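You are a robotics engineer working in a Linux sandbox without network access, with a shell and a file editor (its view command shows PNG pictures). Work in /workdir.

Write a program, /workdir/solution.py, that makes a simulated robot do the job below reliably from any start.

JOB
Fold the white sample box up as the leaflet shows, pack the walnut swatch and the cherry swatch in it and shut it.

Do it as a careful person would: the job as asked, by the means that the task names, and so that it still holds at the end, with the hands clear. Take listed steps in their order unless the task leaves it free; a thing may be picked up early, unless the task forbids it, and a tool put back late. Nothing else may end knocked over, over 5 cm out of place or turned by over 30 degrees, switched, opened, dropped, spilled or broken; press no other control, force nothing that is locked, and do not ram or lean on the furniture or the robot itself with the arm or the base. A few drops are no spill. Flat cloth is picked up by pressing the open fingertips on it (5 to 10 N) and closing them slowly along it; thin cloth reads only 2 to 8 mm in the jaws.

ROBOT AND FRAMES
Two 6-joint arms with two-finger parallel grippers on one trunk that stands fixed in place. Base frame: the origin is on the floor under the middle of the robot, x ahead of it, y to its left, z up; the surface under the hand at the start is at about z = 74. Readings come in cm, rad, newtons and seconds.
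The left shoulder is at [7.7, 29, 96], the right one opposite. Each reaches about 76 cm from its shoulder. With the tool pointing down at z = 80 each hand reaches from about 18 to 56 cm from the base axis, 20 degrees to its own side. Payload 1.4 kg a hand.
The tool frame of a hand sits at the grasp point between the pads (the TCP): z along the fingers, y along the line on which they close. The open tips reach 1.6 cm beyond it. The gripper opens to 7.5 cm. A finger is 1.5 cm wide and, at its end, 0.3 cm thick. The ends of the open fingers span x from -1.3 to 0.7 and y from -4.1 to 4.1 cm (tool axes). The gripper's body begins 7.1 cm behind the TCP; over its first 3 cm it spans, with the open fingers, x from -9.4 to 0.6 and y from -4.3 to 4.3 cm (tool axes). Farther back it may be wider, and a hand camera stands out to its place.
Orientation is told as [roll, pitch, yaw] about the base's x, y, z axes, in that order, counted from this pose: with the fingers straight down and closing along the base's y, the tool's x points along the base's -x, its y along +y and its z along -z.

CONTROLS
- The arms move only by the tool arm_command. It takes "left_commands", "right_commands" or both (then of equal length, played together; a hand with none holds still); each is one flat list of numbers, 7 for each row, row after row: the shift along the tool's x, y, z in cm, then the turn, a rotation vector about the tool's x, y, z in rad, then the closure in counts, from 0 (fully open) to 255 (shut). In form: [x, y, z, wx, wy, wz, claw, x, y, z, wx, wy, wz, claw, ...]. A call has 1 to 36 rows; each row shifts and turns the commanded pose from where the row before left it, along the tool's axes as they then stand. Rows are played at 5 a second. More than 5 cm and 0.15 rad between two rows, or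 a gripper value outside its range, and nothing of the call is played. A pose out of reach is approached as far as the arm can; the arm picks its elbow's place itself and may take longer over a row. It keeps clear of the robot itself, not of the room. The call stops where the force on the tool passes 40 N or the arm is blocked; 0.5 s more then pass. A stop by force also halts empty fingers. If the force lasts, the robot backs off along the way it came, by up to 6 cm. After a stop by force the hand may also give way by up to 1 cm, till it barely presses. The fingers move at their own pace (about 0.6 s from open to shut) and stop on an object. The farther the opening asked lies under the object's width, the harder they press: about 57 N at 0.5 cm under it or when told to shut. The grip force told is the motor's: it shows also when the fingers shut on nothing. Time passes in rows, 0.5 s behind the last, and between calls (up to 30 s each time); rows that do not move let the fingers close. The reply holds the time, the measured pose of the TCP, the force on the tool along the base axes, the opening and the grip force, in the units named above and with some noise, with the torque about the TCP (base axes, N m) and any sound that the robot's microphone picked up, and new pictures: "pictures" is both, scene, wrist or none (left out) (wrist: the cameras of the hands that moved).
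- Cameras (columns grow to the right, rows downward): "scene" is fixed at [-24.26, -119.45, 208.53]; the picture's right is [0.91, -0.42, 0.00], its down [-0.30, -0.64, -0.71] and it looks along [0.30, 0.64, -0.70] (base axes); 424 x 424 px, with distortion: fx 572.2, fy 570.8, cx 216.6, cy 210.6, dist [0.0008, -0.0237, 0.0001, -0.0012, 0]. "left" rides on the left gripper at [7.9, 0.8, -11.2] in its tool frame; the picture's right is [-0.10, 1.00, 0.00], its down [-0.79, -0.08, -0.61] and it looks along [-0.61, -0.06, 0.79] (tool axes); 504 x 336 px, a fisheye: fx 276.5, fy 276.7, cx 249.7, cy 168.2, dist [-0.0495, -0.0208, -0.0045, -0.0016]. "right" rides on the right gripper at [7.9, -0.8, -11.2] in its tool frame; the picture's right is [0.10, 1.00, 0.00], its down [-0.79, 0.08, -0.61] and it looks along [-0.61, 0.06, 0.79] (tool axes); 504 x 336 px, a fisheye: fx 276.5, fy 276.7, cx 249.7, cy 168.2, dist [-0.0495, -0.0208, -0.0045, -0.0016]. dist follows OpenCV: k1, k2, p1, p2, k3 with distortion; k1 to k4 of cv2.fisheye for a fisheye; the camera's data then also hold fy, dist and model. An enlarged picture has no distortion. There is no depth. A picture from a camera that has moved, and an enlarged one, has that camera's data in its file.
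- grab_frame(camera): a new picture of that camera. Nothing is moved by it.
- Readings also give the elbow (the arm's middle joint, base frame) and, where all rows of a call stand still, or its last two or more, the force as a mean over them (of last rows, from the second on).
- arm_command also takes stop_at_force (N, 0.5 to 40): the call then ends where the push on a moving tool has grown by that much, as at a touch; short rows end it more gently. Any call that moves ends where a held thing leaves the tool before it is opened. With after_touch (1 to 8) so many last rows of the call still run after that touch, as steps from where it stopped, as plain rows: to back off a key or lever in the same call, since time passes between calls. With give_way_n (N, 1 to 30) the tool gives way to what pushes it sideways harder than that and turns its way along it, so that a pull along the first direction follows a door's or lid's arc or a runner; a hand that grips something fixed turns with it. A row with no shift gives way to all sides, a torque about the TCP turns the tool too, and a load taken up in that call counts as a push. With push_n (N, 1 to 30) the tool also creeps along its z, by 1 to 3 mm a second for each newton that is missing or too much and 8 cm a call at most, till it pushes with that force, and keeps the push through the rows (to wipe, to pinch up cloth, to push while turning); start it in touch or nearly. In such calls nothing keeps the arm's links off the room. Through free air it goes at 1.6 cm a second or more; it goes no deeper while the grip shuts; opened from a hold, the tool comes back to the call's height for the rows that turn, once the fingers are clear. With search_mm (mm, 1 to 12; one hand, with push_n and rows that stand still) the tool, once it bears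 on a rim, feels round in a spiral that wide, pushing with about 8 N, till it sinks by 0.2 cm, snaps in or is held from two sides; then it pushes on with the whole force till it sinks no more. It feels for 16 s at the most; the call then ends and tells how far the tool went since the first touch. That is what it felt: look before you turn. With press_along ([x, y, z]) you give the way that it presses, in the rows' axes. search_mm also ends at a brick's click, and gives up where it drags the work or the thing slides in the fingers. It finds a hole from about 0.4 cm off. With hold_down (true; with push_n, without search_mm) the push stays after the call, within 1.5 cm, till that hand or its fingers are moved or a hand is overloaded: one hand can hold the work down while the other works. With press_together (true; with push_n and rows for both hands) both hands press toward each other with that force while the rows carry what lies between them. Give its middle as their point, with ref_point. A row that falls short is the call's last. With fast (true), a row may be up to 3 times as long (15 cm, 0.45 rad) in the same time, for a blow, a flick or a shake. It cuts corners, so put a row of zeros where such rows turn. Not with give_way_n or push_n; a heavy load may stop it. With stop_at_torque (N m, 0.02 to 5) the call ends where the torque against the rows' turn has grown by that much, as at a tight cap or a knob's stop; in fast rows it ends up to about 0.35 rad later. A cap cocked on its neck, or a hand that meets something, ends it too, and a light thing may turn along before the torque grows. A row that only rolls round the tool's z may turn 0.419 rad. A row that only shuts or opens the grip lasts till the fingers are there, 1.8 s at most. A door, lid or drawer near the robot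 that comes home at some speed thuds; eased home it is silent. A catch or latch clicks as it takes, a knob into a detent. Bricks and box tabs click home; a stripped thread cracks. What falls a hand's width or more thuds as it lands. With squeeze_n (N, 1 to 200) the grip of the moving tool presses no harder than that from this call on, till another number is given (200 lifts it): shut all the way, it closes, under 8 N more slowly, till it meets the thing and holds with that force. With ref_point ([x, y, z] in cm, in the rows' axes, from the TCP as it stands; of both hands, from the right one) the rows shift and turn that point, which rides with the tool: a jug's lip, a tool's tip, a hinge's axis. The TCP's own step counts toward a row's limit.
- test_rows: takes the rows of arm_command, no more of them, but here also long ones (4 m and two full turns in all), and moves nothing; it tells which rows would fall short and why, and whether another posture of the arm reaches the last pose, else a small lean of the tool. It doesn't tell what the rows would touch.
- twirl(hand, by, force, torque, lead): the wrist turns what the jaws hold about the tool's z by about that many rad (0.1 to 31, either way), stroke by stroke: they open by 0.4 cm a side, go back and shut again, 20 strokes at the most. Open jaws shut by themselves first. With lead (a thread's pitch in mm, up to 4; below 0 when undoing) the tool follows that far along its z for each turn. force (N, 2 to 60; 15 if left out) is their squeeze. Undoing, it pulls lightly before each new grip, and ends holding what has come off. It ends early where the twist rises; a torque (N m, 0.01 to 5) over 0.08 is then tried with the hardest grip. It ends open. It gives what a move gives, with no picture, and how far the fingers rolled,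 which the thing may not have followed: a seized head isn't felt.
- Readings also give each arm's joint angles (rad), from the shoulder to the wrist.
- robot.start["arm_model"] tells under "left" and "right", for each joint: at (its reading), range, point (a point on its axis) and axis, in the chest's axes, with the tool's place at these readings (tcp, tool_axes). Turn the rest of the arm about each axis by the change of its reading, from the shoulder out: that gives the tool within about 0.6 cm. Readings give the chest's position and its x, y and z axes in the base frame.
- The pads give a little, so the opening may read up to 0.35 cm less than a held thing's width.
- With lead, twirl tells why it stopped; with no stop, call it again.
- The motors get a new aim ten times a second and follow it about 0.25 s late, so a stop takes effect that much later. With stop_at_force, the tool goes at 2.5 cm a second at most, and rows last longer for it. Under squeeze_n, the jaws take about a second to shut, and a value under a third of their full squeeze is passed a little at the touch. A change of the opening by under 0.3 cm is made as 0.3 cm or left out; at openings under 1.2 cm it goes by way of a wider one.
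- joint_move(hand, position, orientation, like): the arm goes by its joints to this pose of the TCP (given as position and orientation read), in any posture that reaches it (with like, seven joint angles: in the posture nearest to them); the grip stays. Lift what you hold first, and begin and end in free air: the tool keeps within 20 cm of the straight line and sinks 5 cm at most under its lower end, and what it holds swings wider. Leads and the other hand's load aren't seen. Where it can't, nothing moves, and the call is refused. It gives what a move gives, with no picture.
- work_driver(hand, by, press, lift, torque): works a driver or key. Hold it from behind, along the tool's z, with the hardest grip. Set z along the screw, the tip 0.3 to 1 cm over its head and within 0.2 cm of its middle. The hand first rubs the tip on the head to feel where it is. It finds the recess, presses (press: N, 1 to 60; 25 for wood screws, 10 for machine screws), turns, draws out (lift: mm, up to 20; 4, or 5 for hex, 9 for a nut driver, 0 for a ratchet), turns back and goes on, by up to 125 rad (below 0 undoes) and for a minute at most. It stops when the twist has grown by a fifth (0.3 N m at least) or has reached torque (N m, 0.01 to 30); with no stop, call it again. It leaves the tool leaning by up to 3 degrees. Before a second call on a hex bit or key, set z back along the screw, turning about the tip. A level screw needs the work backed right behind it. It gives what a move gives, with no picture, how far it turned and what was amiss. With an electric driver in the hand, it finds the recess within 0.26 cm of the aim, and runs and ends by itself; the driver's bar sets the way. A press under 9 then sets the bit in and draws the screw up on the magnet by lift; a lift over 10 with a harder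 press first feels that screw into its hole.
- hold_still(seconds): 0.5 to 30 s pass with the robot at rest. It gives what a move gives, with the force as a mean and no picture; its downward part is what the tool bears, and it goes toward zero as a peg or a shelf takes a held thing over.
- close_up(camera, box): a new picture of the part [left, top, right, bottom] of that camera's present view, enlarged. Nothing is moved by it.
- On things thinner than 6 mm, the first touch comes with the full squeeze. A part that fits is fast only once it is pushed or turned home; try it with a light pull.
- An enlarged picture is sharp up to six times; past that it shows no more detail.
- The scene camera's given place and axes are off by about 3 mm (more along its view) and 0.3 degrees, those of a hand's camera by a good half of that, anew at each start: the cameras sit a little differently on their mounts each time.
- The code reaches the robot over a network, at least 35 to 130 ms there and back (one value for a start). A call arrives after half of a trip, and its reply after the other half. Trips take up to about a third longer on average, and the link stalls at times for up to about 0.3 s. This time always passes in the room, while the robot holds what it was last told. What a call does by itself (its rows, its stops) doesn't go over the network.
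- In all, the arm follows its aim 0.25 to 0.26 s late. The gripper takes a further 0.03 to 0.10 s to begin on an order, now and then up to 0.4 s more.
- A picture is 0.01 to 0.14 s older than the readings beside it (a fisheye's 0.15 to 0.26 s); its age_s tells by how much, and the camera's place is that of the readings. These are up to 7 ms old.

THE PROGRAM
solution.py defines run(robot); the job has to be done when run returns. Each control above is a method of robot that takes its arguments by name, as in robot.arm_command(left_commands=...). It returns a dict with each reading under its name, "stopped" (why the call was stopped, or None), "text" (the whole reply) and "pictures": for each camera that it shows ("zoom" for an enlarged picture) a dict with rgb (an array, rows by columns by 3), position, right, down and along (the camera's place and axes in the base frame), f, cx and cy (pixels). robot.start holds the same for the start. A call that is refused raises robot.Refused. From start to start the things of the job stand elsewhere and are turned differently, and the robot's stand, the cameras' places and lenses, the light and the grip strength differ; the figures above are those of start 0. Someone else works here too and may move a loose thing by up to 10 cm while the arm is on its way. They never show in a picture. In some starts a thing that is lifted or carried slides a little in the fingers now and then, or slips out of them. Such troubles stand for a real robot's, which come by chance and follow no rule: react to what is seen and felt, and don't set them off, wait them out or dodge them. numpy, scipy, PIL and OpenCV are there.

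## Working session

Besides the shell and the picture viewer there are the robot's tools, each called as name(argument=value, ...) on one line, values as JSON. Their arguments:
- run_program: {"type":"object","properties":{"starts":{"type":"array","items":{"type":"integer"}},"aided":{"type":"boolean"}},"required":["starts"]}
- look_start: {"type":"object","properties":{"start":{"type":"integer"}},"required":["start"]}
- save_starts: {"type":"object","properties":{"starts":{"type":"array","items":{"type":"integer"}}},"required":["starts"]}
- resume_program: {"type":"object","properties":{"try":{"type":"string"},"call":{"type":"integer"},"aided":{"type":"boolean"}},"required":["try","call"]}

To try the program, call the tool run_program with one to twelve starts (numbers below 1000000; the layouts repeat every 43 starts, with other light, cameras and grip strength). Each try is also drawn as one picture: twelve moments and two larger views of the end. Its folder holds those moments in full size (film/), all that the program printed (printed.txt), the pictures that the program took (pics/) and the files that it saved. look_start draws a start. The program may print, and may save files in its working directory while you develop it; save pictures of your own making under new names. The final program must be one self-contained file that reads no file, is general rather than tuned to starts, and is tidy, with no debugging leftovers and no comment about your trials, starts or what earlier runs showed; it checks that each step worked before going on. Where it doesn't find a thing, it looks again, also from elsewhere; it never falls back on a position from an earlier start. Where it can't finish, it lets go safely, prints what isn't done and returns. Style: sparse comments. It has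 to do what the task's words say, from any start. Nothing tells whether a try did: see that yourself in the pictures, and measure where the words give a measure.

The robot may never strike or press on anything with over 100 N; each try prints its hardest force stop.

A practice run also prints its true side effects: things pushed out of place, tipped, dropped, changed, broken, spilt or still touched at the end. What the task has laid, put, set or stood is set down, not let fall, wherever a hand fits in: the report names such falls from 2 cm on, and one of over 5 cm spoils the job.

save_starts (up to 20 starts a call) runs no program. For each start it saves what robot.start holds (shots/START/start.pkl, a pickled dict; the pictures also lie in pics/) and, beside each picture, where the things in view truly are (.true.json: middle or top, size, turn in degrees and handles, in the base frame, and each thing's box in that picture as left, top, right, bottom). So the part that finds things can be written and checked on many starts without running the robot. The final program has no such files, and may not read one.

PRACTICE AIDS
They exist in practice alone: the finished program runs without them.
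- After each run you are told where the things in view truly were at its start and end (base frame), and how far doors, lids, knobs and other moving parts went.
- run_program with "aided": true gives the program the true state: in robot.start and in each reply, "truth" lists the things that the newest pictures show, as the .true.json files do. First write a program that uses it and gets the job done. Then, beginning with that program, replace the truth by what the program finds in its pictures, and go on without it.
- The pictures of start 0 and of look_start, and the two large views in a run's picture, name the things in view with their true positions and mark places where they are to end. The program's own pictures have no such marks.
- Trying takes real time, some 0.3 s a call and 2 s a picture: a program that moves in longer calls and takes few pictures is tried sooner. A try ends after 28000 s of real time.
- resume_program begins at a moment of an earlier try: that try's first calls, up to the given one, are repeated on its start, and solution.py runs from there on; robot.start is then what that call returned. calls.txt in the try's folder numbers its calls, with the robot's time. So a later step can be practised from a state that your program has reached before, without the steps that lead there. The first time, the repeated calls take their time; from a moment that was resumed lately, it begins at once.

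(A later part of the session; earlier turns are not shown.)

```bash
cd /workdir; cat src/60_strokes.py src/65_tasks.py src/70_hands.py
```

```text
# Strokes: each gives a list of (step, creases' angles there)

MOMENT = 17.0  # N cm that it takes to bend a long crease
WALL = 4.72
LENGTH = {'side': WALL, 'inner': 4.34, 'tuck': 3.87, 'wing': 3.9}
PRESSING = {True: ((146, 8, 243), (152, 13, 248), (158, 17, 253), (164, 21, 257), (168, 25, 261)),
            False: ((152, 6, 239), (163, 7, 248), (172, 9, 257), (175, 12, 260))}  # angle, force, its direction


class Across:
    """A hand set across a crease of the base, its inner finger towards the base."""
    INNER, OUTER = -1, 1

    def __init__(self, shape, name, along, body, pitch):
        i = NAMES.index(name)
        R, t = shape.R[PARENT[i]], shape.t[PARENT[i]]
        self.origin = R @ (CREASE[i] + along * np.abs(HINGE[i])) + t
        self.out, self.axis, self.up = R @ WAY[i], R @ HINGE[i], R[:, 2]
        yaw = bearing(self.axis * body)
        self.R = down(yaw, pitch, yaw)
        self.spread = np.sign(self.out @ self.R[:, 1]) * V / 2
        self.tip = lowest(self.R)

    def ray(self, degrees):
        return np.cos(rad(degrees)) * self.out + np.sin(rad(degrees)) * self.up

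    def on(self, r, degrees, off=CARD / 2):
        """A point on the outer face of the flap."""
        return self.origin + r * self.ray(degrees) + off * self.ray(degrees - 90)

    def step(self, finger, at, width, roll=0, force=ZERO, torque=ZERO):
        return Step(at, turn(self.axis, roll) @ self.R, self.tip + finger * width * self.spread, width, force, torque)


def nip(shape, name, along, body, pitch):
    """One finger pins the crease while the other grips the flat flap's edge, and the hand rolls."""
    hand, length = Across(shape, name, along, body, pitch), LENGTH[name.split()[-1]]
    at, width = hand.on(-0.6, 0, -CARD), length + 1.5
    steps = [hand.step(hand.INNER, at + height * Z, width, -2.5) for height in (2.5, 0.7, 0)]
    steps.append(hand.step(hand.INNER, at, width, -2.5, -23 * Z, -4 * width * hand.axis))
    for roll in np.linspace(6, 37, 5):
        steps.append(hand.step(hand.INNER, at, length + 0.4, roll, -22 * Z, MOMENT * hand.axis))
    steps += [hand.step(hand.INNER, at, width + 0.3, 30, -8 * Z), hand.step(hand.INNER, at + 0.5 * Z, OPEN, 15),
              hand.step(hand.INNER, at + 4 * Z, OPEN, 0)]
    return [(step, {}) for step in steps]


def sweep(shape, name, limit, along, body, pitch, leans):
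    """The outer finger's pad carries a slightly raised flap up and over, and presses it down."""
    hand, first, kind = Across(shape, name, along, body, pitch), shape.angle(name), name.split()[-1]
    length, moment = LENGTH[kind], MOMENT * (0.88 if kind == 'side' else 0.75)
    depth = np.clip(length * np.sin(rad(first)) - 0.2, 0.6, 1.4)

    def posture(degrees):
        return np.interp(degrees, [30, 80], [5, 3]), -np.interp(degrees, [30, 110], leans)

    def carrying(degrees, load, away=0.0):
        width, roll = posture(degrees)
        if degrees < 90 + roll:
            at, r = hand.on(length, degrees) - depth * hand.ray(90 + roll), length
        else:
            at, r = hand.on(length - 1.3, degrees), length - 1.3
        grip = np.interp(degrees, [25, 65], [4, 0]) * (load > 0)
        force = load * moment / r * hand.ray(degrees + 90) - grip * hand.ray(degrees)
        return hand.step(hand.OUTER, at + away * hand.out, width, roll, force), {name: degrees}

    before, after = carrying(first, 0, 1.2), carrying(min(65, 0.45 * limit), 0, 0.6)
    steps = [(before[0].raised(2.5), before[1]), before, carrying(first, 0, -0.2), carrying(first, 0.2)]
    top = min(limit, 141)
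    steps += [carrying(first + f * (top - first), min(1, 0.4 + 3 * f)) for f in np.linspace(0, 1, 10)[1:]]
    for degrees, press, way in PRESSING[kind == 'side']:
        if degrees <= limit:
            steps.append((hand.step(hand.OUTER, hand.on(length - 1.0, degrees), *posture(degrees), press * hand.ray(way)),
                          {name: degrees}))
    return steps + [carrying(top - 1, 0.3), carrying(top - 36, 0.3), after, (after[0].raised(4), after[1])]


def press(shape, spot, force, width, yaw, lean, towards):
    """The fingertips hold the card down; the directions are counted from the box's u."""
    own = bearing(shape.R[0, :, 0])
    R = down(own + yaw, lean, own + towards)
    return [(Step(shape.at(*spot, CARD), R, lowest(R), width, -force * Z), {})]


def drag(shape, way, angle, spot, force, width, yaw, pitch):
    """The fingertips press on the card and take it along."""
    first, centre = press(shape, spot, force, width, yaw, pitch, yaw)[0][0], shape.t[0]
    steps = [first.moved(*motion(centre, f * way, f * angle))
             for f in np.linspace(0, 1, 2 + int(max(norm(way) / 4, abs(angle) / 10)))]
    return [(first, {})] + [(step._replace(force=step.force + 0.4 * force * unit(step.at - before.at)), None)
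                            for before, step in zip(steps, steps[1:])]


def gaze(shape, target, distance, yaw, lean):
    """The hand's camera looks at a point, past the fingers."""
    return [(Step(target, down(yaw, lean, yaw), np.array([6, 0, distance - 11.2])), {})]


def fold_ear(shape, name, body, lean):
    """One fingertip sweeps an ear round to its side wall. The hand turns so that no slanted flank of the finger
    meets the ear's top edge, which would push the wall over instead. Last it sets the wall upright again."""
    i = NAMES.index(name)
    side, first = NAMES[PARENT[i]], -42
    way, inwards = shape.R[0] @ WAY[i], -shape.R[0] @ WAY[PARENT[i]]
    origin, sense = shape.at('base', CREASE[PARENT[i], 0], CREASE[i, 1], 1.4), cross(way, inwards)[2]
    slant = WALL * np.cos(rad(min(shape.angle(side), 88)))

    def finger(degrees, off, push=0.0, r=4.3):
        ray, ahead = (np.cos(a) * way + np.sin(a) * inwards for a in rad([degrees, degrees + 90]))
        turned = np.interp(degrees, [-45, 0, 90, 165], [-10, 25, 55, 90] if body > 0 else [0, 40, 45, 0])
        width = np.interp(degrees, [0, 90], [6.5, 3.5])
        R = down(bearing(body * way) + sense * turned, lean, bearing(-way))
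        step = Step(origin + r * ray - off * ahead, R, TIP - sense * body * width / 2 * V, width, push * ahead)
        return step, {name: degrees, side: 86}

    def wall(outside, height, push=0.0):
        R, at = down(bearing(body * way), lean, bearing(-way)), origin - 2 * way - outside * inwards + height * Z
        return Step(at, R, TIP - sense * body * 2.5 * V, 5.0, push * inwards), {name: 90, side: 86}

    before, after = finger(first, slant + 1.6), finger(125, 1.2)
    steps = [finger(degrees, 0.5, 1.7) for degrees in (first * 0.7 + 10, 30 + first / 3, 60, 95, 125, 152)]
    steps += [finger(175, 0.5, 2.0, 3.9), finger(150, 0.8), after, (after[0].raised(5), after[1])]
    steps += [wall(2.2, 5), wall(2.2, 2), wall(0.1, 2, 2.0), wall(1.5, 2), wall(1.5, 5.5)]
    return [(before[0].raised(5), before[1]), before, *steps]


def on_inner(shape, along, front, top, inner, inset):
    """A point on the outer face of the inner wall, the way into that face, and the creases' angles."""
    folds = {'front': front, 'top': top, 'inner': inner}
    folded = shape.folded(folds)
    return folded.at('inner', along, -17.88 + inset, 0), folded.axes('inner')[:, 2], folds


def raise_front(shape, along, body, pitch):
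    """The outer pad carries the front flap up, stands it against the ears and bends its top over."""
    hand, lean, width = Across(shape, 'front', along, body, pitch), 25, 4.5
    first = np.array([shape.angle(name) for name in ('front', 'top', 'inner')])
    depth = np.clip((on_inner(shape, along, *first, 0)[0][2] - shape.t[0, 2]) / np.cos(rad(lean)), 0.3, 1.3)

    def carrying(angles, push, grip=0.0, away=0.0):
        at, into, folds = on_inner(shape, along, *angles, 0 if sum(angles) < 90 - lean else 1.2)
        chord = unit(at - hand.origin)
        if sum(angles) < 90 - lean:
            at, into = at - depth * hand.ray(90 - lean), cross(hand.axis, chord)
        return hand.step(hand.OUTER, at + away * hand.out, width, -lean, push * into - grip * chord), folds

    before, after, bent = carrying(first, 0, away=1.2), carrying((48, 38, first[2]), 0, away=0.6), first[1:] + [7, 11]
    steps = [(before[0].raised(2.5), before[1]), before, carrying(first, 0, away=-0.2)]
    steps += [carrying((first[0] + f * (90 - first[0]), *bent), 2.4, grip)
              for f, grip in ((0.08, 2.5), (0.2, 2), (0.35, 1), (0.55, 0), (0.78, 0), (1, 0))]
    steps += [carrying((94, top, first[2] + 20), 5.5) for top in (25, 50, 72)]
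    return steps + [carrying((80, 50, bent[1]), 1.5), carrying((62, 40, first[2]), 0.5), after, (after[0].raised(3), after[1])]


def curled(shape):
    return shape.angle('top') + shape.angle('inner') > 88


def roll_front(shape, along, body, pitch):
    """The inner finger rolls the flap over the ears and down; the outer one follows and backs the front wall.
    A flap that is curled already is first stood up by the outer finger."""
    hand = Across(shape, 'front', along, body, pitch)
    first = [shape.angle(name) for name in ('front', 'top', 'inner')]

    def rolling(front, top, inner, push, off, width=6.0, lean=15, back=0.0):
        at, into, folds = on_inner(shape, along, front, top, inner, 1.2)
        return hand.step(hand.INNER, at - off * into, width, -lean, push * into - back * hand.out), folds

    def standing(f, push, away=0.0):
        front = first[0] + f * (92 - first[0])
        at = hand.on(WALL, front) - np.clip(WALL * np.sin(rad(front)) - 0.4, 0.3, 1.3) * hand.ray(max(front, 65))
        return hand.step(hand.OUTER, at + away * hand.out, OPEN, -25, push * hand.ray(front + 90)), {'front': front}

    if curled(shape):
        steps = [standing(0, 0, 1.6), standing(0.1, 1), standing(0.4, 2.5), standing(0.7, 3), standing(1, 4)]
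    else:
        steps = [rolling(*first, 0, 1.6), rolling(70, first[1] + 5, first[2] + 3, 1.5, 0.3), rolling(88, 48, 22, 3, 0.2),
                 rolling(94, 60, 29, 5, 0.1, 5.5), rolling(93, 74, 33, 5.5, 0, 4.6, 15, 2)]
    steps = [(steps[0][0].raised(3), steps[0][1]), *steps]
    steps += [rolling(93, 86, 37, 6, 0, 4.2, 12, 5), rolling(93, 90, 50, 6, 0, 3.6, 8, 7)]
    folds = {'front': 90, 'top': 90, 'inner': 70}
    low = [hand.step(hand.OUTER, hand.on(r, 90), width, -lean, -press * Z - 2 * hand.out)
           for r, width, lean, press in ((1.4, 3.7, 3, 9), (0.2, 3.7, 0, 12), (0.3, 3.7, 0, 0))]
    shut = hand.step(0, hand.on(0.75, 90, -0.4), 1.0)
    return steps + [(step, folds) for step in (*low, shut, shut._replace(width=3.5), shut._replace(width=3.5).raised(6))]


def lock_front(shape, along, body, pitch):
    """A light pinch works the tabs down into their slots, and a push on the wall's top drives them home."""
    hand = Across(shape, 'front', along, body, pitch)
    pinch = [hand.step(0, hand.on(r, 90, -0.4), width, 0, -push * Z)
             for r, width, push in ((7, 3.5, 0), (1.3, 3.5, 0), (1.3, 1, 0), (1.3, 1, 14), (1.3, 3.5, 0), (7, 3.5, 0))]
    drive = [hand.step(0, hand.on(r, 90, -0.55), 0.0, 0, -push * Z)
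             for r, push in ((6.5, 0), (5.65, 0), (4.95, 5), (4.95, 12), (4.95, 20), (4.95, 28), (4.95, 0), (8.5, 0))]
    return [(step, {}) for step in pinch + drive]


def on_lid(shape, along, lid, back=None):
    """The blank with its lid swung to an angle, the back wall leading, and the creases' angles."""
    back = min(max(lid - 9, lid * 0.6), 90) if back is None else back
    folds = {'back': back, 'lid': lid - back}
    return shape.folded(folds), folds


def lift_lid(shape, wing, body, lean):
    """A light pinch on a wing, which pivots between the pads, lifts the lid off the table."""
    v = shape.R[0, :, 1]

    def carrying(degrees, push=0.0, width=0.0, away=0.0):
        folded, folds = on_lid(shape, 0, degrees)
        R = down(bearing(body * v), np.interp(degrees, [20, 58], [0, lean]), bearing(v))
        at = folded.at(wing, np.sign(CREASE[NAMES.index(wing), 0]) * 11.0, 20.5) - away * R[:, 2]
        return Step(at, R, TIP, width, push * folded.axes('lid')[:, 2]), folds

    steps = [carrying(0, 0, 3.5, 4), carrying(0, 0, 3.5), carrying(0)]
    steps += [carrying(degrees, min(degrees / 25, 1.3)) for degrees in (10, 26, 42, 58)]
    return steps + [carrying(42, 0.5), carrying(26), carrying(26, 0, 3.5), carrying(26, 0, 3.5, 4.5)]


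def swing_lid(shape, along, yaw, lean, home):
    """Shut fingers get under the lid's end and swing it up until the back wall stands. On its way home they carry
    it on till the other hand takes it over, and then back the box up from behind."""
    v, first = shape.R[0, :, 1], shape.angle('back') + shape.angle('lid')

    def carrying(degrees, push, away=0.0):
        folded, folds = on_lid(shape, along, degrees, shape.angle('back') if degrees == first else None)
        R = down(bearing(v) + yaw, np.interp(degrees, [50, 110], [lean, 30]), bearing(-v))
        flank = rad(max(degrees, 103 - lean))
        inwards, ahead = -np.cos(flank) * v - np.sin(flank) * Z, np.cos(flank) * Z - np.sin(flank) * v
        deep = np.interp(degrees, [105, 150], [3.3, 7.5])
        at = folded.at('lid', along, 28.2, 0) + deep * inwards - 0.35 * ahead
        return Step(at + away * v, R, TIP, 0.0, push * 12 / (15.3 - deep) * folded.axes('lid')[:, 2]), folds

    before = carrying(first, 0, 3.5)
    steps = [(before[0].raised(5), before[1]), before]
    if not home:
        steps += [carrying(first + f * (102 - first), min(3 * f, 1.2)) for f in np.linspace(0, 1, 7)]
        after = carrying(36, 0, 4)
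        return steps + [carrying(80, 0.5), carrying(55, 0), after, (after[0].raised(5), after[1])]
    steps += [carrying(first + f * (156 - first), min(3 * f, 1.2)) for f in np.linspace(0, 1, 9)]
    last, folds = steps[-1]
    behind = [Step(shape.at('base', along, at, z), last.R, TIP, 0.0) for at, z in ((6, 11), (10.5, 8), (9.8, 3.5), (8.5, 3.5))]
    return steps + [(step, folds) for step in (last.raised(2), *behind)]


def tuck_in(shape, along, body, pitch):
    """The outer pad holds the lid down by its tuck, bends the tuck in over the front wall and lowers it.
    The inner finger then presses the lid down, since the tuck holds only when it is well inside."""
    hand, u = Across(shape, 'front', along, body, pitch), shape.R[0, :, 0]
    lid, first = shape.angle('lid'), shape.angle('tuck')

    def carrying(lid, tuck, moment=0.0, away=0.0, press=0.0, lean=14):
        folds = {'back': 90, 'lid': lid, 'tuck': tuck}
        folded = shape.folded(folds)
        at = folded.at('tuck', along, 28.13 + 2.6, 0)
        levers = [cross(u, at - folded.at(name, along, CREASE[NAMES.index(name), 1])) for name in ('lid', 'tuck')]
        force = np.linalg.solve([*levers, u], [11, moment, 0]) - press * Z if moment else ZERO
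        return hand.step(hand.OUTER, at - away * folded.axes('tuck')[:, 2], OPEN, -lean, force), folds

    def lowering(lid, v, push, lean):
        folds = {'back': 90, 'lid': lid, 'tuck': 180 - lid}
        return hand.step(hand.INNER, shape.folded(folds).at('lid', along, 21.04 - v, 0), OPEN, -lean, -push * Z), folds

    steps = [(hand.step(hand.OUTER, shape.at('base', along, v, z), 0.0, -35), {'back': 45, 'lid': 0})
             for v, z in ((-10.5, 7), (-9.6, 2.2), (-8.7, 2.2), (-14, 7), (-13, 13))]
    steps += [carrying(lid, first, away=3), carrying(lid, first, away=1), carrying(lid + 2, first + 2, 2)]
    steps += [carrying(69, first + 6, 3)]
    steps += [carrying(69 + 2 * f, first + 6 + f * (102 - first), 3 + 11 * f) for f in (0.12, 0.3, 0.5, 0.7, 0.88, 1)]
    steps += [carrying(74.5, 107, 14, press=1), carrying(79, 104, 13, press=3), carrying(80, 103, 12, press=5, lean=7)]
    steps += [lowering(*way) for way in ((83, 0.2, 5, 4), (87, -0.1, 8, 1), (90, -0.4, 10, -2), (90, -0.4, 11, -2), (90, -0.4, 0, -2))]
    return steps + [(steps[-1][0].raised(5), steps[-1][1])]


def press_lid(shape, along, body, pitch):
    """Shut fingers press the lid down till it lies flush."""
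    hand = Across(shape, 'front', along, body, pitch)
    first = min(shape.angle('back') + shape.angle('lid') - 90, 88)

    def top(lid, push=0.0, height=0.0):
        folds = {'back': 90, 'lid': lid}
        return hand.step(0, shape.folded(folds).at('lid', along, 26.3, 0) + height * Z, 0.0, -14, -push * Z), folds

    steps = [top(first, 0, 3), top(first, 0, 0.8)]
    steps += [top(first + f * (90 - first), push) for f, push in ((0.5, 3), (1, 3), (1, 4.5), (1, 6), (1, 8), (1, 10), (1, 12), (1, 15))]
    return steps + [top(90), top(90, 0, 5)]


def grasp(pose, floor, above, opening, body, along, lean, towards):
    """The hand comes down on a swatch, with a finger beside each of its long sides."""
    R = down(pose[2] + body, lean, pose[2] + body + towards)
    at = np.array([*pose[:2], floor + 0.35 + opening / 2 * abs(R[2, 1])]) + along * heading(pose[2] + body)
    return [Step(at + 0.9 * R[:, 2] * [1, 1, 0] + height * Z, R, lowest(R), opening) for height in (above, 2.2, 0)]


def carry(shape, swatch, goal, body, flip, along, lean):
    steps = grasp(swatch.pose, swatch.floor, 6.5, 7.2, body, along, *lean) + grasp(*goal, 5.8, flip, along, *lean)
    return [(step, {}) for step in steps]


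# Tasks: each stroke with the ways in which it may be done

ALONG = {'inner': (-2.4, -1.2, 0, 1.2, 2.4), 'side': (-5.5, -3, 0, 3, 5.5), 'wing': (19.3, 21, 22.8, 24.5),
         'tuck': (-5.5, -3, 0, 3, 5.5)}
PITCHES = (-28, -14, 0, 14, 28)
FRONT, LID = ['front', 'top', 'inner'], ['back', 'lid', 'tuck']
SIDES, WINGS = ['far side', 'near side'], ['far wing', 'near wing']
EARS = ['near back ear', 'far back ear', 'near front ear', 'far front ear']


def upright(spot, force, width, yaw, lean, towards):
    return 0.5 * np.cos(rad(lean))


def pressing(shape, spots, force):
    """A hand holds the card down with both fingertips."""
    ways = product(spots, range(0, 360, 30), (-40, *PITCHES))
    return Task(shape, press, [(spot, force, OPEN, yaw, pitch, yaw) for spot, yaw, pitch in ways], liking=upright)


def leaning(shape, spots, force, towards):
    """A hand holds the card down with shut fingers while it leans out of the other one's way."""
    ways = product(spots, [force], [0.0], range(0, 360, 45), (20, 35), (towards - 35, towards, towards + 35))
    return Task(shape, press, ways, liking=upright)


def nipping(shape, name):
    along = ALONG[name.split()[-1]]
    return Task(shape, nip, product([name], along, (1, -1), PITCHES), [name],
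                lambda name, at, body, pitch: -abs(pitch) / 40 - abs(at - np.mean(along)) / 50)


def sweeping(shape, name, limit):
    kind, out = name.split()[-1], WAY[NAMES.index(name), 0]
    spots, force = {'side': ([('base', out * u, v) for u in (-5, -1.5) for v in (-6, -3, 0, 3, 6)], 25),
                    'wing': ([('lid', out * u, v) for u in (-5, -1.5) for v in (17, 19.5, 22, 25)], 20),
                    'tuck': ([('lid', u, v) for u in (-4.5, 0, 4.5) for v in (16, 18)], 20)}[kind]
    ways = product([name], [limit], ALONG[kind], (1, -1), PITCHES, ((12, 12), (12, 32), (24, 24)))
    return Task(shape, sweep, ways, [name], lambda *way: -abs(way[4]) / 50 - way[5][0] / 200, pressing(shape, spots, force))


def turning_in(shape, name):
    end, side = WAY[NAMES.index(name), 1], BLANK[name][0]
    ways = [(name, 1, lean) for lean in (5, 15, 24)] + [(name, -1, lean) for lean in (18, 25, 32)]
    return Task(shape, fold_ear, ways, [name, side], lambda name, body, lean: 0.2 * body - abs(lean - 20) / 100,
                pressing(shape, [('base', u, -end * v) for u in (-4, 0, 4) for v in (2, 6, 10)], 16))


def fronting(shape, stroke):
    return Task(shape, stroke, product((-2.2, 0, 2.2), (1, -1), PITCHES), FRONT + EARS[2:],
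                lambda along, body, pitch: -abs(pitch) / 60 - abs(along) / 20,
                leaning(shape, [('base', 0, v) for v in (3, 5.5)], 25, -90))


def in_base(shape):
    return leaning(shape, [('base', u, v) for u in (-4, 0, 4) for v in (-2, 1.5)], 14, 90)


def lifting(shape):
    return Task(shape, lift_lid, product(WINGS, (1, -1), (0, 8, 16)), WINGS, helper=in_base(shape))


def swinging(shape, home):
    helper = in_base(shape)
    if home:
        helper = Task(shape.folded({'back': 90, 'lid': 62}), tuck_in, product((-3, 0, 3), (1, -1), PITCHES), FRONT + LID,
                      lambda along, body, pitch: -abs(pitch) / 40 - abs(along) / 10, nearest=5)
    return Task(shape, swing_lid, product((-3, 0, 3), range(-90, 91, 30), (48, 55), [home]), LID,
                lambda along, yaw, lean, home: lean / 50 - abs(along) / 20, helper)


def locking(shape):
    return Task(shape, lock_front, product((-2.2, 0, 2.2), (1, -1), PITCHES), FRONT + EARS[2:],
                lambda along, body, pitch: -abs(pitch - 10) / 40 - abs(along) / 10)


def closing(shape):
    return Task(shape, press_lid, product((-3, 0, 3), (1, -1), PITCHES), FRONT + LID,
                lambda along, body, pitch: -abs(pitch) / 40 - abs(along) / 10)


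def carrying(shape, swatch, goals):
    """Goals are (pose, height of the floor, height of the approach), the best first."""
    leans = [(0, 0), *product((12, 24, 36), [0]), (12, 180), (24, 180), *product((10,), (-90, 90)),
             *product((18,), (-135, -45, 45, 135))]

    def liking(swatch, goal, body, flip, along, lean):
        rank = [goal is other for other in goals].index(True)
        return -lean[0] / 40 - abs(lean[0] * np.sin(rad(lean[1]))) / 15 - abs(along) / 5 - rank / 20
    return Task(shape, carry, product([swatch], goals, (0, 180), (0, 180), (0, -2.5, 2.5), leans), liking=liking)


# Carrying strokes out

class Hands(Planner):

    def go(self, arm, steps, **options):
        if not self.play({arm: [(arm.solve(step)[1], step.width) for step in steps]}, **options):
            raise Trouble(f'the {arm.hand} arm was stopped')

    def go_shut(self, arm, steps, **options):
        """The fingers squeeze what they hold, whatever the steps' openings."""
        self.go(arm, [step._replace(width=0.0) for step in steps], **options)

    def near(self, arm, step, within=0.2):
        self.go(arm, [step], wait=1)
        self.settle(arm, arm.solve(step)[0], within)

    def reach(self, arm, step, wait=1):
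        """Bring a hand to a step through free air; the other hand makes way if it has to."""
        q, other = arm.solve(step)[0], self.other(arm)
        way = np.linspace(arm.q, q, 8)
        if not other.holding and ball_gap(arm.balls(way, step.width), self.other_balls(arm)).min() < 2:
            self.park(other)
        self.travel(arm, q, None if len(arm.load) else step.width, wait)

    def park(self, arm):
        q = arm.ik(np.array([29, 42 * arm.side, 91.0]), down(0))
        if norm(q - arm.q) > 0.1:
            self.travel(arm, q, wait=0)

    def let_go(self, *arms):
        paths = {}
        for arm in arms:
            if arm.holding:
                step, arm.holding = arm.holding._replace(at=arm.where(arm.holding.point)), None
                paths[arm] = [(arm.solve(step.raised(height))[0], None) for height in (0, 0, 2.5)]
        if paths:
            self.play(paths, pace=3)

    def withdraw(self):
        """Let go of everything where it is, setting a carried thing down first, and lift both hands."""
        for arm in sorted(self.arms.values(), key=lambda arm: -arm.where()[2]):
            here = Step(arm.where(), arm.fk(arm.q)[1], TIP, min(arm.width + 1, OPEN))
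            if len(arm.load) and arm.width > 1:
                here = here._replace(at=np.array([*here.at[:2], self.table + 0.3]))
                self.play({arm: [(arm.solve(here)[0], None)]}, pace=1.5, wait=1)
                here = here._replace(at=arm.where())
            arm.holding, arm.load = None, arm.load[:0]
            self.play({arm: [(arm.solve(here)[0], None), (arm.solve(here)[0], here.width)]}, wait=2, squeeze_n=200)
            if here.at[2] < self.table + 9:
                self.play({arm: [(arm.solve(here.raised(self.table + 10 - here.at[2]))[0], None)]}, pace=2, wait=1)
            if arm.adrift:
                self.resume(arm)

    def follow(self, strokes, gain=0.7, pace=2.5):
        """Take steps one by one, adding to their loads what the last ones turned out to lack."""
        extra = {arm: 0 for arm in strokes}
        for steps in zip(*strokes.values()):
            paths = {arm: [(arm.solve(step)[1] + extra[arm], step.width)] for arm, step in zip(strokes, steps)}
            if not self.play(paths, pace=pace):
                raise Trouble('an arm was stopped')
            for arm, step in zip(strokes, steps):
                lag = step.at - arm.where(step.point)
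                self.trace(arm, step, lag)  # DEV
                if step.force[2] < -6 and lag[2] < 0.5:
                    step = step._replace(at=step.at - lag[2] * Z)
                extra[arm] = 0.7 * extra[arm] + gain * (arm.solve(step)[0] - arm.q)
                strain = norm(arm.fk(arm.q + extra[arm])[0] - arm.fk(arm.q)[0])
                extra[arm] *= 4 / max(strain, 4)
```

```bash
cd /workdir; cat src/78_move.py src/80_job.py
```

```text
# Moving the box and the swatches

class Mover(Eyes):

    def hold(self, arm, step):
        self.reach(arm, step.raised(2.5), wait=2)
        self.confirm(arm)
        self.press(arm, step)

    def press(self, arm, step):
        self.near(arm, step.raised(0.7), 0.4)
        arm.holding = step
        self.go(arm, [step.raised(0), step], pace=2)

    def draggers(self, way, angle):
        """For each hand that is needed, the steps that shift the box, and turn it if two hands can."""
        shape = self.box.shape()
        spots = [(name, u, v) for name, v in (('base', -4), ('base', 0), ('base', 4), ('front', -10.5), ('inner', -15.5),
                                              ('lid', 16), ('lid', 23)) for u in (-5, 0, 5) if name in shape.flat()]

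        def ways(share, turned, force, width):
            task = Task(shape, drag, product([share * way], [turned], spots, [force], [width], range(-120, 121, 30),
                                             (-14, 0, 14, 28, 40)))
            for arm in self.arms.values():
                good, merit, balls = self.rate(arm, task)
                merit = np.where(merit > 0.2, merit - 0.3 * (1 + task.steps.R[good, 0, 2, 2]), -1)
                yield [(merit[i], arm, task.way(shape, task.options[good[i]]), balls[1, i])
                       for i in np.argsort(-merit)[:150] if merit[i] > 0]

        for share in (1, 0.6, 0.3) if abs(angle) > 4 else ():
            left, right = ways(share, share * angle, 8, 0.0)
            pairs = [(min(a[0], b[0], 1) + min(span, 30) / 20, a, b) for a, b in product(left, right)
                     if (span := norm(a[2][0].at - b[2][0].at)) > 16]
            for _, a, b in sorted(pairs, key=lambda pair: -pair[0])[:600]:
                if min(map(ball_gap, a[3], b[3])) > 1.5:
                    return {a[1]: a[2], b[1]: b[2]}
        for share in (1, 0.6, 0.3):
            singles = sum(ways(share, 0, 9, 5.0), [])
            if singles:
                _, arm, steps, _ = max(singles, key=lambda way: way[0] - 0.03 * norm(way[2][0].at - shape.at('base', 0, 5)))
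                return {arm: steps}
        raise Trouble('the box is out of reach')

    def slide(self, way, angle):
        """Drag the box; returns a hand that is above it."""
        strokes, centre = self.draggers(way, angle), self.box.shape().t[0]
        for arm, steps in strokes.items():
            if len(strokes) == 1:
                self.park(self.other(arm))
            self.hold(arm, steps[0])
        try:
            self.follow({arm: steps[1:] for arm, steps in strokes.items()}, pace=1)
        finally:
            before = np.array([steps[0].at for steps in strokes.values()])
            after = np.array([arm.where(steps[0].point) for arm, steps in strokes.items()])
            angle = (bearing(after[-1] - after[0]) - bearing(before[-1] - before[0]) + 180) % 360 - 180
            way = after.mean(0) + turn(Z, angle) @ (centre - before.mean(0)) - centre
            self.box.x[[0, 1, 5]] += 0.85 * np.array([*way[:2], rad(angle)])
            self.box.may_have_moved(0.5 + 0.07 * norm(way), 3)
        for arm, steps in strokes.items():
            arm.holding = steps[-1]
        self.let_go(*strokes)
        return arm

    def relocate(self, lines):
        way, angle = self.best_move(lines)
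        goal = self.box.pose + [*way[:2], angle]
        self.trace_move(goal)  # DEV
        for _ in range(8):
            x, y, angle = goal - self.box.pose
            if settled([x, y], angle):
                break
            self.locate(self.slide(np.array([x, y, 0]), angle))

    def vacant(self, pose, swatch):
        """Room that a swatch would have on the table."""
        balls = with_radii(swatch_border(pose, self.table), 0)
        return min(self.inland(balls).min(), self.box.shape().gap(balls),
                   *(block_gap(balls, *block) for thing, block in self.things.items() if thing is not swatch))

    def nudge(self, swatch):
        """Drag a swatch that cannot be gripped where it lies to where it can."""
        top = Shape(np.eye(3), np.array([*swatch.pose[:2], swatch.floor + SWATCH[2] - CARD]), np.zeros(len(NAMES)))
        least = min(self.vacant(swatch.pose, swatch) - 0.2, 1.5)
        ways = [7 * heading(degrees) for degrees in range(0, 360, 20)]
        ways = [way for way in ways if all(self.vacant(swatch.pose + f * way, swatch) > least for f in (0.5, 1))]
        task = Task(top, drag, product(ways or [ZERO], [0], [('base', 0, 0)], [7], [2.0], range(-90, 91, 30), (*PITCHES, 40)),
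                    liking=lambda way, *rest: -norm((swatch.pose + way)[:2] - [40, -25]) / 3)
        plan = self.plan(task)
        if not ways or plan.merit < BARE:
            raise Trouble('a swatch is out of reach')
        steps = task.way(top, plan.option)
        self.reach(plan.arm, steps[0].raised(2.5))
        self.press(plan.arm, steps[0])
        self.follow({plan.arm: steps[1:]}, pace=1)
        self.let_go(plan.arm)
        return steps[-1].at[:2]

    def carry(self, swatch, goals):
        """Carry a swatch to the best of the goals (pose, floor, height of the approach); returns where it went."""
        shape = self.box.shape()
        task = carrying(shape, swatch, goals)
        merit, arm, option, _ = self.plan(task)
        if merit < FAIR:
            return self.nudge(swatch)
        self.park(self.other(arm))
        self.reach(arm, task.way(shape, option)[0], wait=2)
        self.look(arm)
        seen = self.spot(self.view, swatch.pose, 4, swatch.floor)
        turned = seen and (seen.pose[2] - swatch.pose[2] + 90) % 180 - 90
        if not seen or norm(seen.pose[:2] - swatch.pose[:2]) > 2.5 or abs(turned) > 12:
            return swatch.pose[:2]
        seen.pose[2] = swatch.pose[2] + turned
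        _, over, pick, above, close, put = task.way(shape, (seen, *option[1:]))
        self.near(arm, over)
        self.go(arm, [pick], pace=2, wait=1)
        self.grip(arm, 0, wait=0, squeeze_n=30)
        if abs(arm.width - SWATCH[1] + 0.15) > 0.45:
            raise Trouble('a swatch was missed')
        middles = seen.block[0] + np.multiply.outer([-4.6, -2.3, 0, 2.3, 4.6], heading(seen.pose[2]))
        arm.load = with_radii((middles - pick.tcp) @ pick.R, SWATCH[2] / 2)
        self.go_shut(arm, [over], pace=2)
        self.reach(arm, above)
        self.go_shut(arm, [close], wait=1)
        self.settle(arm, arm.solve(close)[0])
        self.go_shut(arm, [put._replace(force=-3 * Z)], pace=2, wait=1)
        arm.load = arm.load[:0]
        self.go(arm, [put, put], wait=1, squeeze_n=200)
        self.go(arm, [put.raised(7)], pace=3, wait=2)
        self.look(arm)
        pose, floor, _ = option[1]
        if seen := self.spot(self.view, pose, 3, floor):
            self.note(seen)
        return pose[:2]

    def deliver(self, goals):
        """Carry the swatches, walnut first, as long as goals(swatch) names places for one."""
        for _ in range(12):
            left = [swatch for swatch in self.swatches if goals(swatch)]
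            if not left:
                return
            swatch = min(left, key=lambda swatch: swatch.shade)
            places, place = goals(swatch), swatch.pose[:2]
            self.forget(swatch)
            try:
                place = self.carry(swatch, places)
            except (Trouble, self.robot.Refused) as trouble:
                self.trace_trouble(trouble)  # DEV
                place = next((arm.where()[:2] for arm in self.arms.values() if len(arm.load)), place)
                self.withdraw()
            self.find_swatches(first=[place])
        raise Trouble('a swatch could not be carried')

    def aside(self, swatch):
        """Places that are more out of the box's way than where a swatch lies."""
        edge = swatch_border(swatch.pose, 0)[:, 1].max()
        poses = [np.array([x, y, 0]) for x, y in product(range(30, 55, 2), (-37, -34, -31, -28, -22, -14)) if y < edge - 6]
        poses = sorted((pose for pose in poses if edge > -25 and self.vacant(pose, swatch) > 1.8),
                       key=lambda pose: pose[1] + abs(pose[0] - 50) / 3)
        return [(pose, self.table, 3.5) for pose in poses[:3] + poses[3::len(poses) // 3 + 1]]

    def packed(self, swatch):
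        shape = self.box.shape()
        u, v, _ = ((swatch_border(swatch.pose, 0) - shape.t[0]) @ shape.R[0]).T
        return np.abs(u).max() < 9 and -6.8 < v.min() and v.max() < 8.4

    def inside(self, swatch):
        """The free places in the box for a swatch that is not packed."""
        poses = [np.array([*self.box.shape().at('base', u, 1.0)[:2], self.box.pose[2] + 90]) for u in (3.7, -3.7)]
        other, = (other for other in self.swatches if other is not swatch)
        poses.sort(key=lambda pose: -norm(pose[:2] - other.pose[:2]))
        return [] if self.packed(swatch) else [(pose, self.table + CARD, 7) for pose in poses[:2 - self.packed(other)]]


# The job

Chore = namedtuple('Chore', 'do task outcomes')  # the first outcome is the one hoped for


def chore(do, task, *details, outcomes):
    return Chore(do, lambda shape: task(shape, *details), outcomes)


class Job(Mover):
    drives = 0  # how often the rolled wall has been driven down

    def work(self, lines, names):
        """Do the chores that lines(name) says are left, those of a name in one place, moving the box as needed."""
        tries, begun = Counter(), None
        while pending := {name: line for name in sorted(names, key=lambda name: name != begun) if (line := lines(name))}:
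            tasks = {}
            for name, line in pending.items():
                shape, tasks[name] = self.box.shape(), []
                for _, task, outcomes in line:
                    tasks[name].append(task(shape))
                    shape = shape.folded(outcomes[0])
            name = next((name for name in tasks if self.ease(tasks[name], BARE if name == begun else FAIR)), None)
            begun = name or next(iter(tasks))
            do, _, outcomes = pending[name][0] if name else (None, None, [{}])
            tries[begun, do] += 1
            if tries[begun, do] > 5:
                raise Trouble(f'the {begun} would not stay folded' if name else f'the {begun} is out of reach')
            unchanged = {crease: self.box.angle(crease) for crease in outcomes[0]}
            try:
                if name:
                    task = tasks[name][0]
                    task.liking += self.random.normal(0, 0.1 * (tries[name, do] - 1), len(task.liking))
                    plan = self.plan(task)
                    self.trace_plan(name, do, plan)  # DEV
                    do(task, plan)
                    self.let_go(*self.arms.values())
                    self.inspect(*outcomes, unchanged)
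                else:
                    self.relocate(list(tasks.values()))
            except (Trouble, self.robot.Refused) as trouble:
                self.trace_trouble(trouble)  # DEV
                self.withdraw()
                if name:
                    self.inspect(unchanged, *outcomes)
                else:
                    self.locate()
            self.trace_done()  # DEV

    def prepare(self, task, plan):
        """Set the helping hand and bring the working one to its first step; gives it with its steps."""
        arm, other, shape = plan.arm, self.other(plan.arm), self.box.shape()
        if plan.help is None:
            self.park(other)
        elif not other.holding:
            self.hold(other, task.helper.way(shape, plan.help)[0])
        self.reach(arm, task.way(shape, plan.option)[0], wait=2)
        self.confirm(arm)
        return arm, task.way(self.box.shape(), plan.option)

    def pinch_up(self, task, plan):
        arm, steps = self.prepare(task, plan)
        self.near(arm, steps[1])
        self.go(arm, steps[2:4], pace=2)
        self.grip(arm, 0, wait=1, squeeze_n=18)
        shift = (arm.where(steps[4].point) - steps[4].at) * [1, 1, 0]
        steps = [step._replace(at=step.at + shift) for step in steps]
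        self.go_shut(arm, steps[4:9], pace=3)
        self.go(arm, steps[9:], pace=3, wait=2, squeeze_n=200)

    def carry_over(self, task, plan):
        arm, steps = self.prepare(task, plan)
        self.near(arm, steps[1])
        self.go(arm, steps[2:3])
        self.follow({arm: steps[3:-4]}, gain=0.5 if task.stroke is raise_front else 0.7)
        self.go(arm, steps[-4:], pace=3, wait=1)

    def turn_ear(self, task, plan):
        arm, steps = self.prepare(task, plan)
        if self.box.angle(plan.option[0]) < 70:
            self.near(arm, steps[1])
            self.follow({arm: steps[2:9]}, gain=0.5)
            self.go(arm, steps[9:12], pace=3)
        self.go(arm, steps[12:14], pace=3)
        self.follow({arm: steps[14:15] * 2})
        self.go(arm, steps[15:], pace=3, wait=2)

    def roll_over(self, task, plan):
        arm, steps = self.prepare(task, plan)
        self.clicks = self.drives = 0
        self.near(arm, steps[1])
        self.follow({arm: steps[2:-3]}, gain=0.5)
        for squeeze in (25, 35, 45, 55):
            if arm.width > 1.15:
                self.go_shut(arm, steps[-3:-2], wait=5, squeeze_n=squeeze)
        for squeeze, push in ((12, 14), (6, 10)):
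            self.go_shut(arm, [steps[-3]._replace(force=-push * Z)], pace=1.5, wait=4, squeeze_n=squeeze)
        self.go(arm, steps[-2:-1], wait=1, squeeze_n=200)
        self.go(arm, steps[-1:], pace=3, wait=2)

    def lock(self, task, plan):
        arm, steps = self.prepare(task, plan)
        self.near(arm, steps[1])
        self.go_shut(arm, steps[2:3], pace=1.5, wait=4, squeeze_n=12)
        shift = (arm.where(steps[2].point) - steps[2].at) * [1, 1, 0]
        steps = [step._replace(at=step.at + shift) for step in steps]
        self.go_shut(arm, steps[3:4], pace=1.5, wait=4, squeeze_n=12)
        self.go(arm, steps[4:5], wait=1, squeeze_n=200)
        self.go(arm, steps[5:7], pace=3, wait=2)
        self.near(arm, steps[7], 0.12)
        error = arm.aim + arm.offset - arm.solve(steps[7])[0]
        for step in steps[8:12]:
            self.play({arm: [(arm.solve(step)[1] + error, 0)]}, pace=1.5, wait=2)
            self.trace(arm, step, step.at - arm.where(step.point))  # DEV
            if arm.adrift or arm.where()[2] < self.table + WALL - 0.8:
                break
        else:
            self.drives += 1
        self.go(arm, steps[12:], pace=3, wait=2)

    def lift(self, task, plan):
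        arm, steps = self.prepare(task, plan)
        self.near(arm, steps[1], 0.3)
        self.grip(arm, 0, wait=0, squeeze_n=9)
        self.follow({arm: steps[3:-4]}, gain=0.4)
        self.go(arm, steps[-4:-2], pace=2.5)
        self.go(arm, steps[-2:], pace=2.5, wait=2, squeeze_n=200)

    def swing(self, task, plan):
        arm, steps = self.prepare(task, plan)
        self.go(arm, steps[1:2], wait=1)
        self.follow({arm: steps[2:-4]}, gain=0.4)
        self.go(arm, steps[-4:], pace=2.5, wait=2)

    def shut(self, task, plan):
        other, half = self.other(plan.arm), {'lid': 63, 'back': 90, 'tuck': self.box.angle('tuck')}
        self.reach(other, task.helper.way(self.box.shape(), plan.help)[0], wait=2)
        self.confirm(other)
        tuck = task.helper.way(self.box.shape().folded(half), plan.help)
        self.near(other, tuck[1])
        self.go(other, tuck[2:3])
        other.holding = tuck[2]
        arm, swing = self.prepare(task, plan)
        self.go(arm, swing[1:2], wait=1)
        self.follow({arm: swing[2:11]}, gain=0.4)
        other.holding = None
        self.go(other, [tuck[1], *tuck[3:6]], wait=2)
        self.box.expect(half, 4)
        self.box.may_have_moved(0.5, 2)
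        self.look(other, half, reach=0)
        if self.box.angle('back') + self.box.angle('lid') < 140:
            raise Trouble('the lid has slipped off the fingers')
        shape = self.box.shape()
        swing, tuck, v = task.way(shape, plan.option), task.helper.way(shape, plan.help), shape.R[0, :, 1]
        self.near(other, tuck[6])
        self.follow({other: tuck[7:9]}, gain=0.5)
        self.go(arm, swing[11:14], pace=3)
        self.near(arm, swing[14])
        backing = [swing[15]._replace(force=-v * (v @ step.force)) for step in tuck[9:-2]]
        self.follow({other: tuck[9:-2], arm: backing}, gain=0.5)
        self.go(other, tuck[-2:], pace=2, wait=1)
        self.go(arm, swing[14:12:-1], wait=2)

    def press_flush(self, task, plan):
        arm, steps = self.prepare(task, plan)
        self.near(arm, steps[1])
        error = arm.aim + arm.offset - arm.solve(steps[1])[0]
        for step in steps[2:-2]:
            self.play({arm: [(arm.solve(step)[1] + error, 0)]}, pace=1.5, wait=1)
            self.trace(arm, step, step.at - arm.where(step.point))  # DEV
            if arm.adrift or arm.where(step.point)[2] < steps[-2].at[2] + 0.15:
                break
        self.go(arm, steps[-2:], pace=2, wait=3)

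    def flap_chores(self, name):
        limit, enough, rests = FLAPS[name.split()[-1]]
        ears = [ear for ear in EARS if BLANK[ear][0] == name]
        outcomes = [{name: rest} | dict.fromkeys(ears, bent) for rest, bent in rests]
        line = [chore(self.pinch_up, nipping, name, outcomes=[{name: 14}]),
                chore(self.carry_over, sweeping, name, limit, outcomes=outcomes)]
        return line[np.searchsorted([RAISED, enough], self.box.angle(name)):]

    def ear_chores(self, name):
        side = BLANK[name][0]
        done = self.box.angle(name) > 70 and (self.box.angle(side) > 78 or 'back' in name)
        outcomes = [{name: ear, side: wall} for ear, wall in ((90, 87), (90, 68), (60, 85), (25, 85))]
        return [] if done else [chore(self.turn_ear, turning_in, name, outcomes=outcomes)]

    def front_chores(self, name):
        def folds(*angles):
            return [dict(zip(FRONT, three)) for three in angles]

        line = [chore(self.pinch_up, nipping, 'inner', outcomes=[{'inner': 12}]),
                chore(self.carry_over, fronting, raise_front, outcomes=folds((47, 36, 18), (25, 20, 15))),
                chore(self.roll_over, fronting, roll_front, outcomes=folds((90, 79, 100), (51, 50, 62), (15, 32, 40))),
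                chore(self.lock, locking, outcomes=folds((90, 88, 91), (51, 52, 61)))]
        front, top, inner = (self.box.angle(name) for name in FRONT)
        if name == 'inner':
            return line[:int(inner < RAISED)]
        if front > 75:
            return [] if self.drives > (0 if self.clicks >= 2 else 2) else line[3:]
        return line[2 if front > 30 or curled(self.box.shape()) else int(front + top + inner > RAISED):]

    def lid_chores(self, name):
        def folds(*angles):
            return [dict(zip(LID, some)) for some in angles]

        tuck = self.box.angle('tuck')
        line = [chore(self.lift, lifting, outcomes=folds((14, 0))),
                chore(self.swing, swinging, False, outcomes=folds((34, 0, min(tuck, 46)), (22, 0, tuck))),
                chore(self.shut, swinging, True,
                      outcomes=folds((88, 90, 88), (87, 81, 92), (38, 38, 65), (50, 45, 65), (38, 20, 55))),
                chore(self.press_flush, closing, outcomes=folds((88, 92, 87), (87, 82, 90), (38, 38, 65)))]
        back, lid = self.box.angle('back'), self.box.angle('lid')
        stage = np.searchsorted([RAISED, 25, 160, 178], back + lid)
        if name == 'back wall':
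            return line[stage:3] if stage < 2 else []
        return line[stage:]

    def steps(self):
        """Yields what is to be done next, and does it."""
        yield 'finding the things'
        self.survey()
        self.deliver(self.aside)
        yield 'folding the box'
        self.work(self.front_chores, ['inner'])
        self.work(self.flap_chores, SIDES)
        self.work(self.ear_chores, EARS)
        self.work(self.front_chores, ['front wall'])
        self.work(self.flap_chores, WINGS + ['tuck'])
        self.work(self.lid_chores, ['back wall'])
        yield 'packing the swatches'
        self.review()
        self.deliver(self.inside)
        yield 'shutting the lid'
        self.work(self.lid_chores, ['lid'])


RAISED = 7
FLAPS = {'side': (180, 78, ((87, -36), (84, -20), (70, 0), (50, 0), (30, 0))),
         'wing': (180, 86, ((93, 0), (75, 0), (55, 0), (35, 0))),
         'tuck': (108, 40, ((53, 0), (35, 0)))}  # how far to bend, where it must stay, where it and its ears may stay


def run(robot):
    job, step = Job(robot), None
    try:
        for step in job.steps():
            pass
    except (Trouble, robot.Refused) as trouble:
        print(f'Not done from {step} on: {trouble}.')
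        with suppress(Trouble, robot.Refused):
            job.withdraw()
    for arm in job.arms.values():
        with suppress(Trouble, robot.Refused):
            job.park(arm)
```

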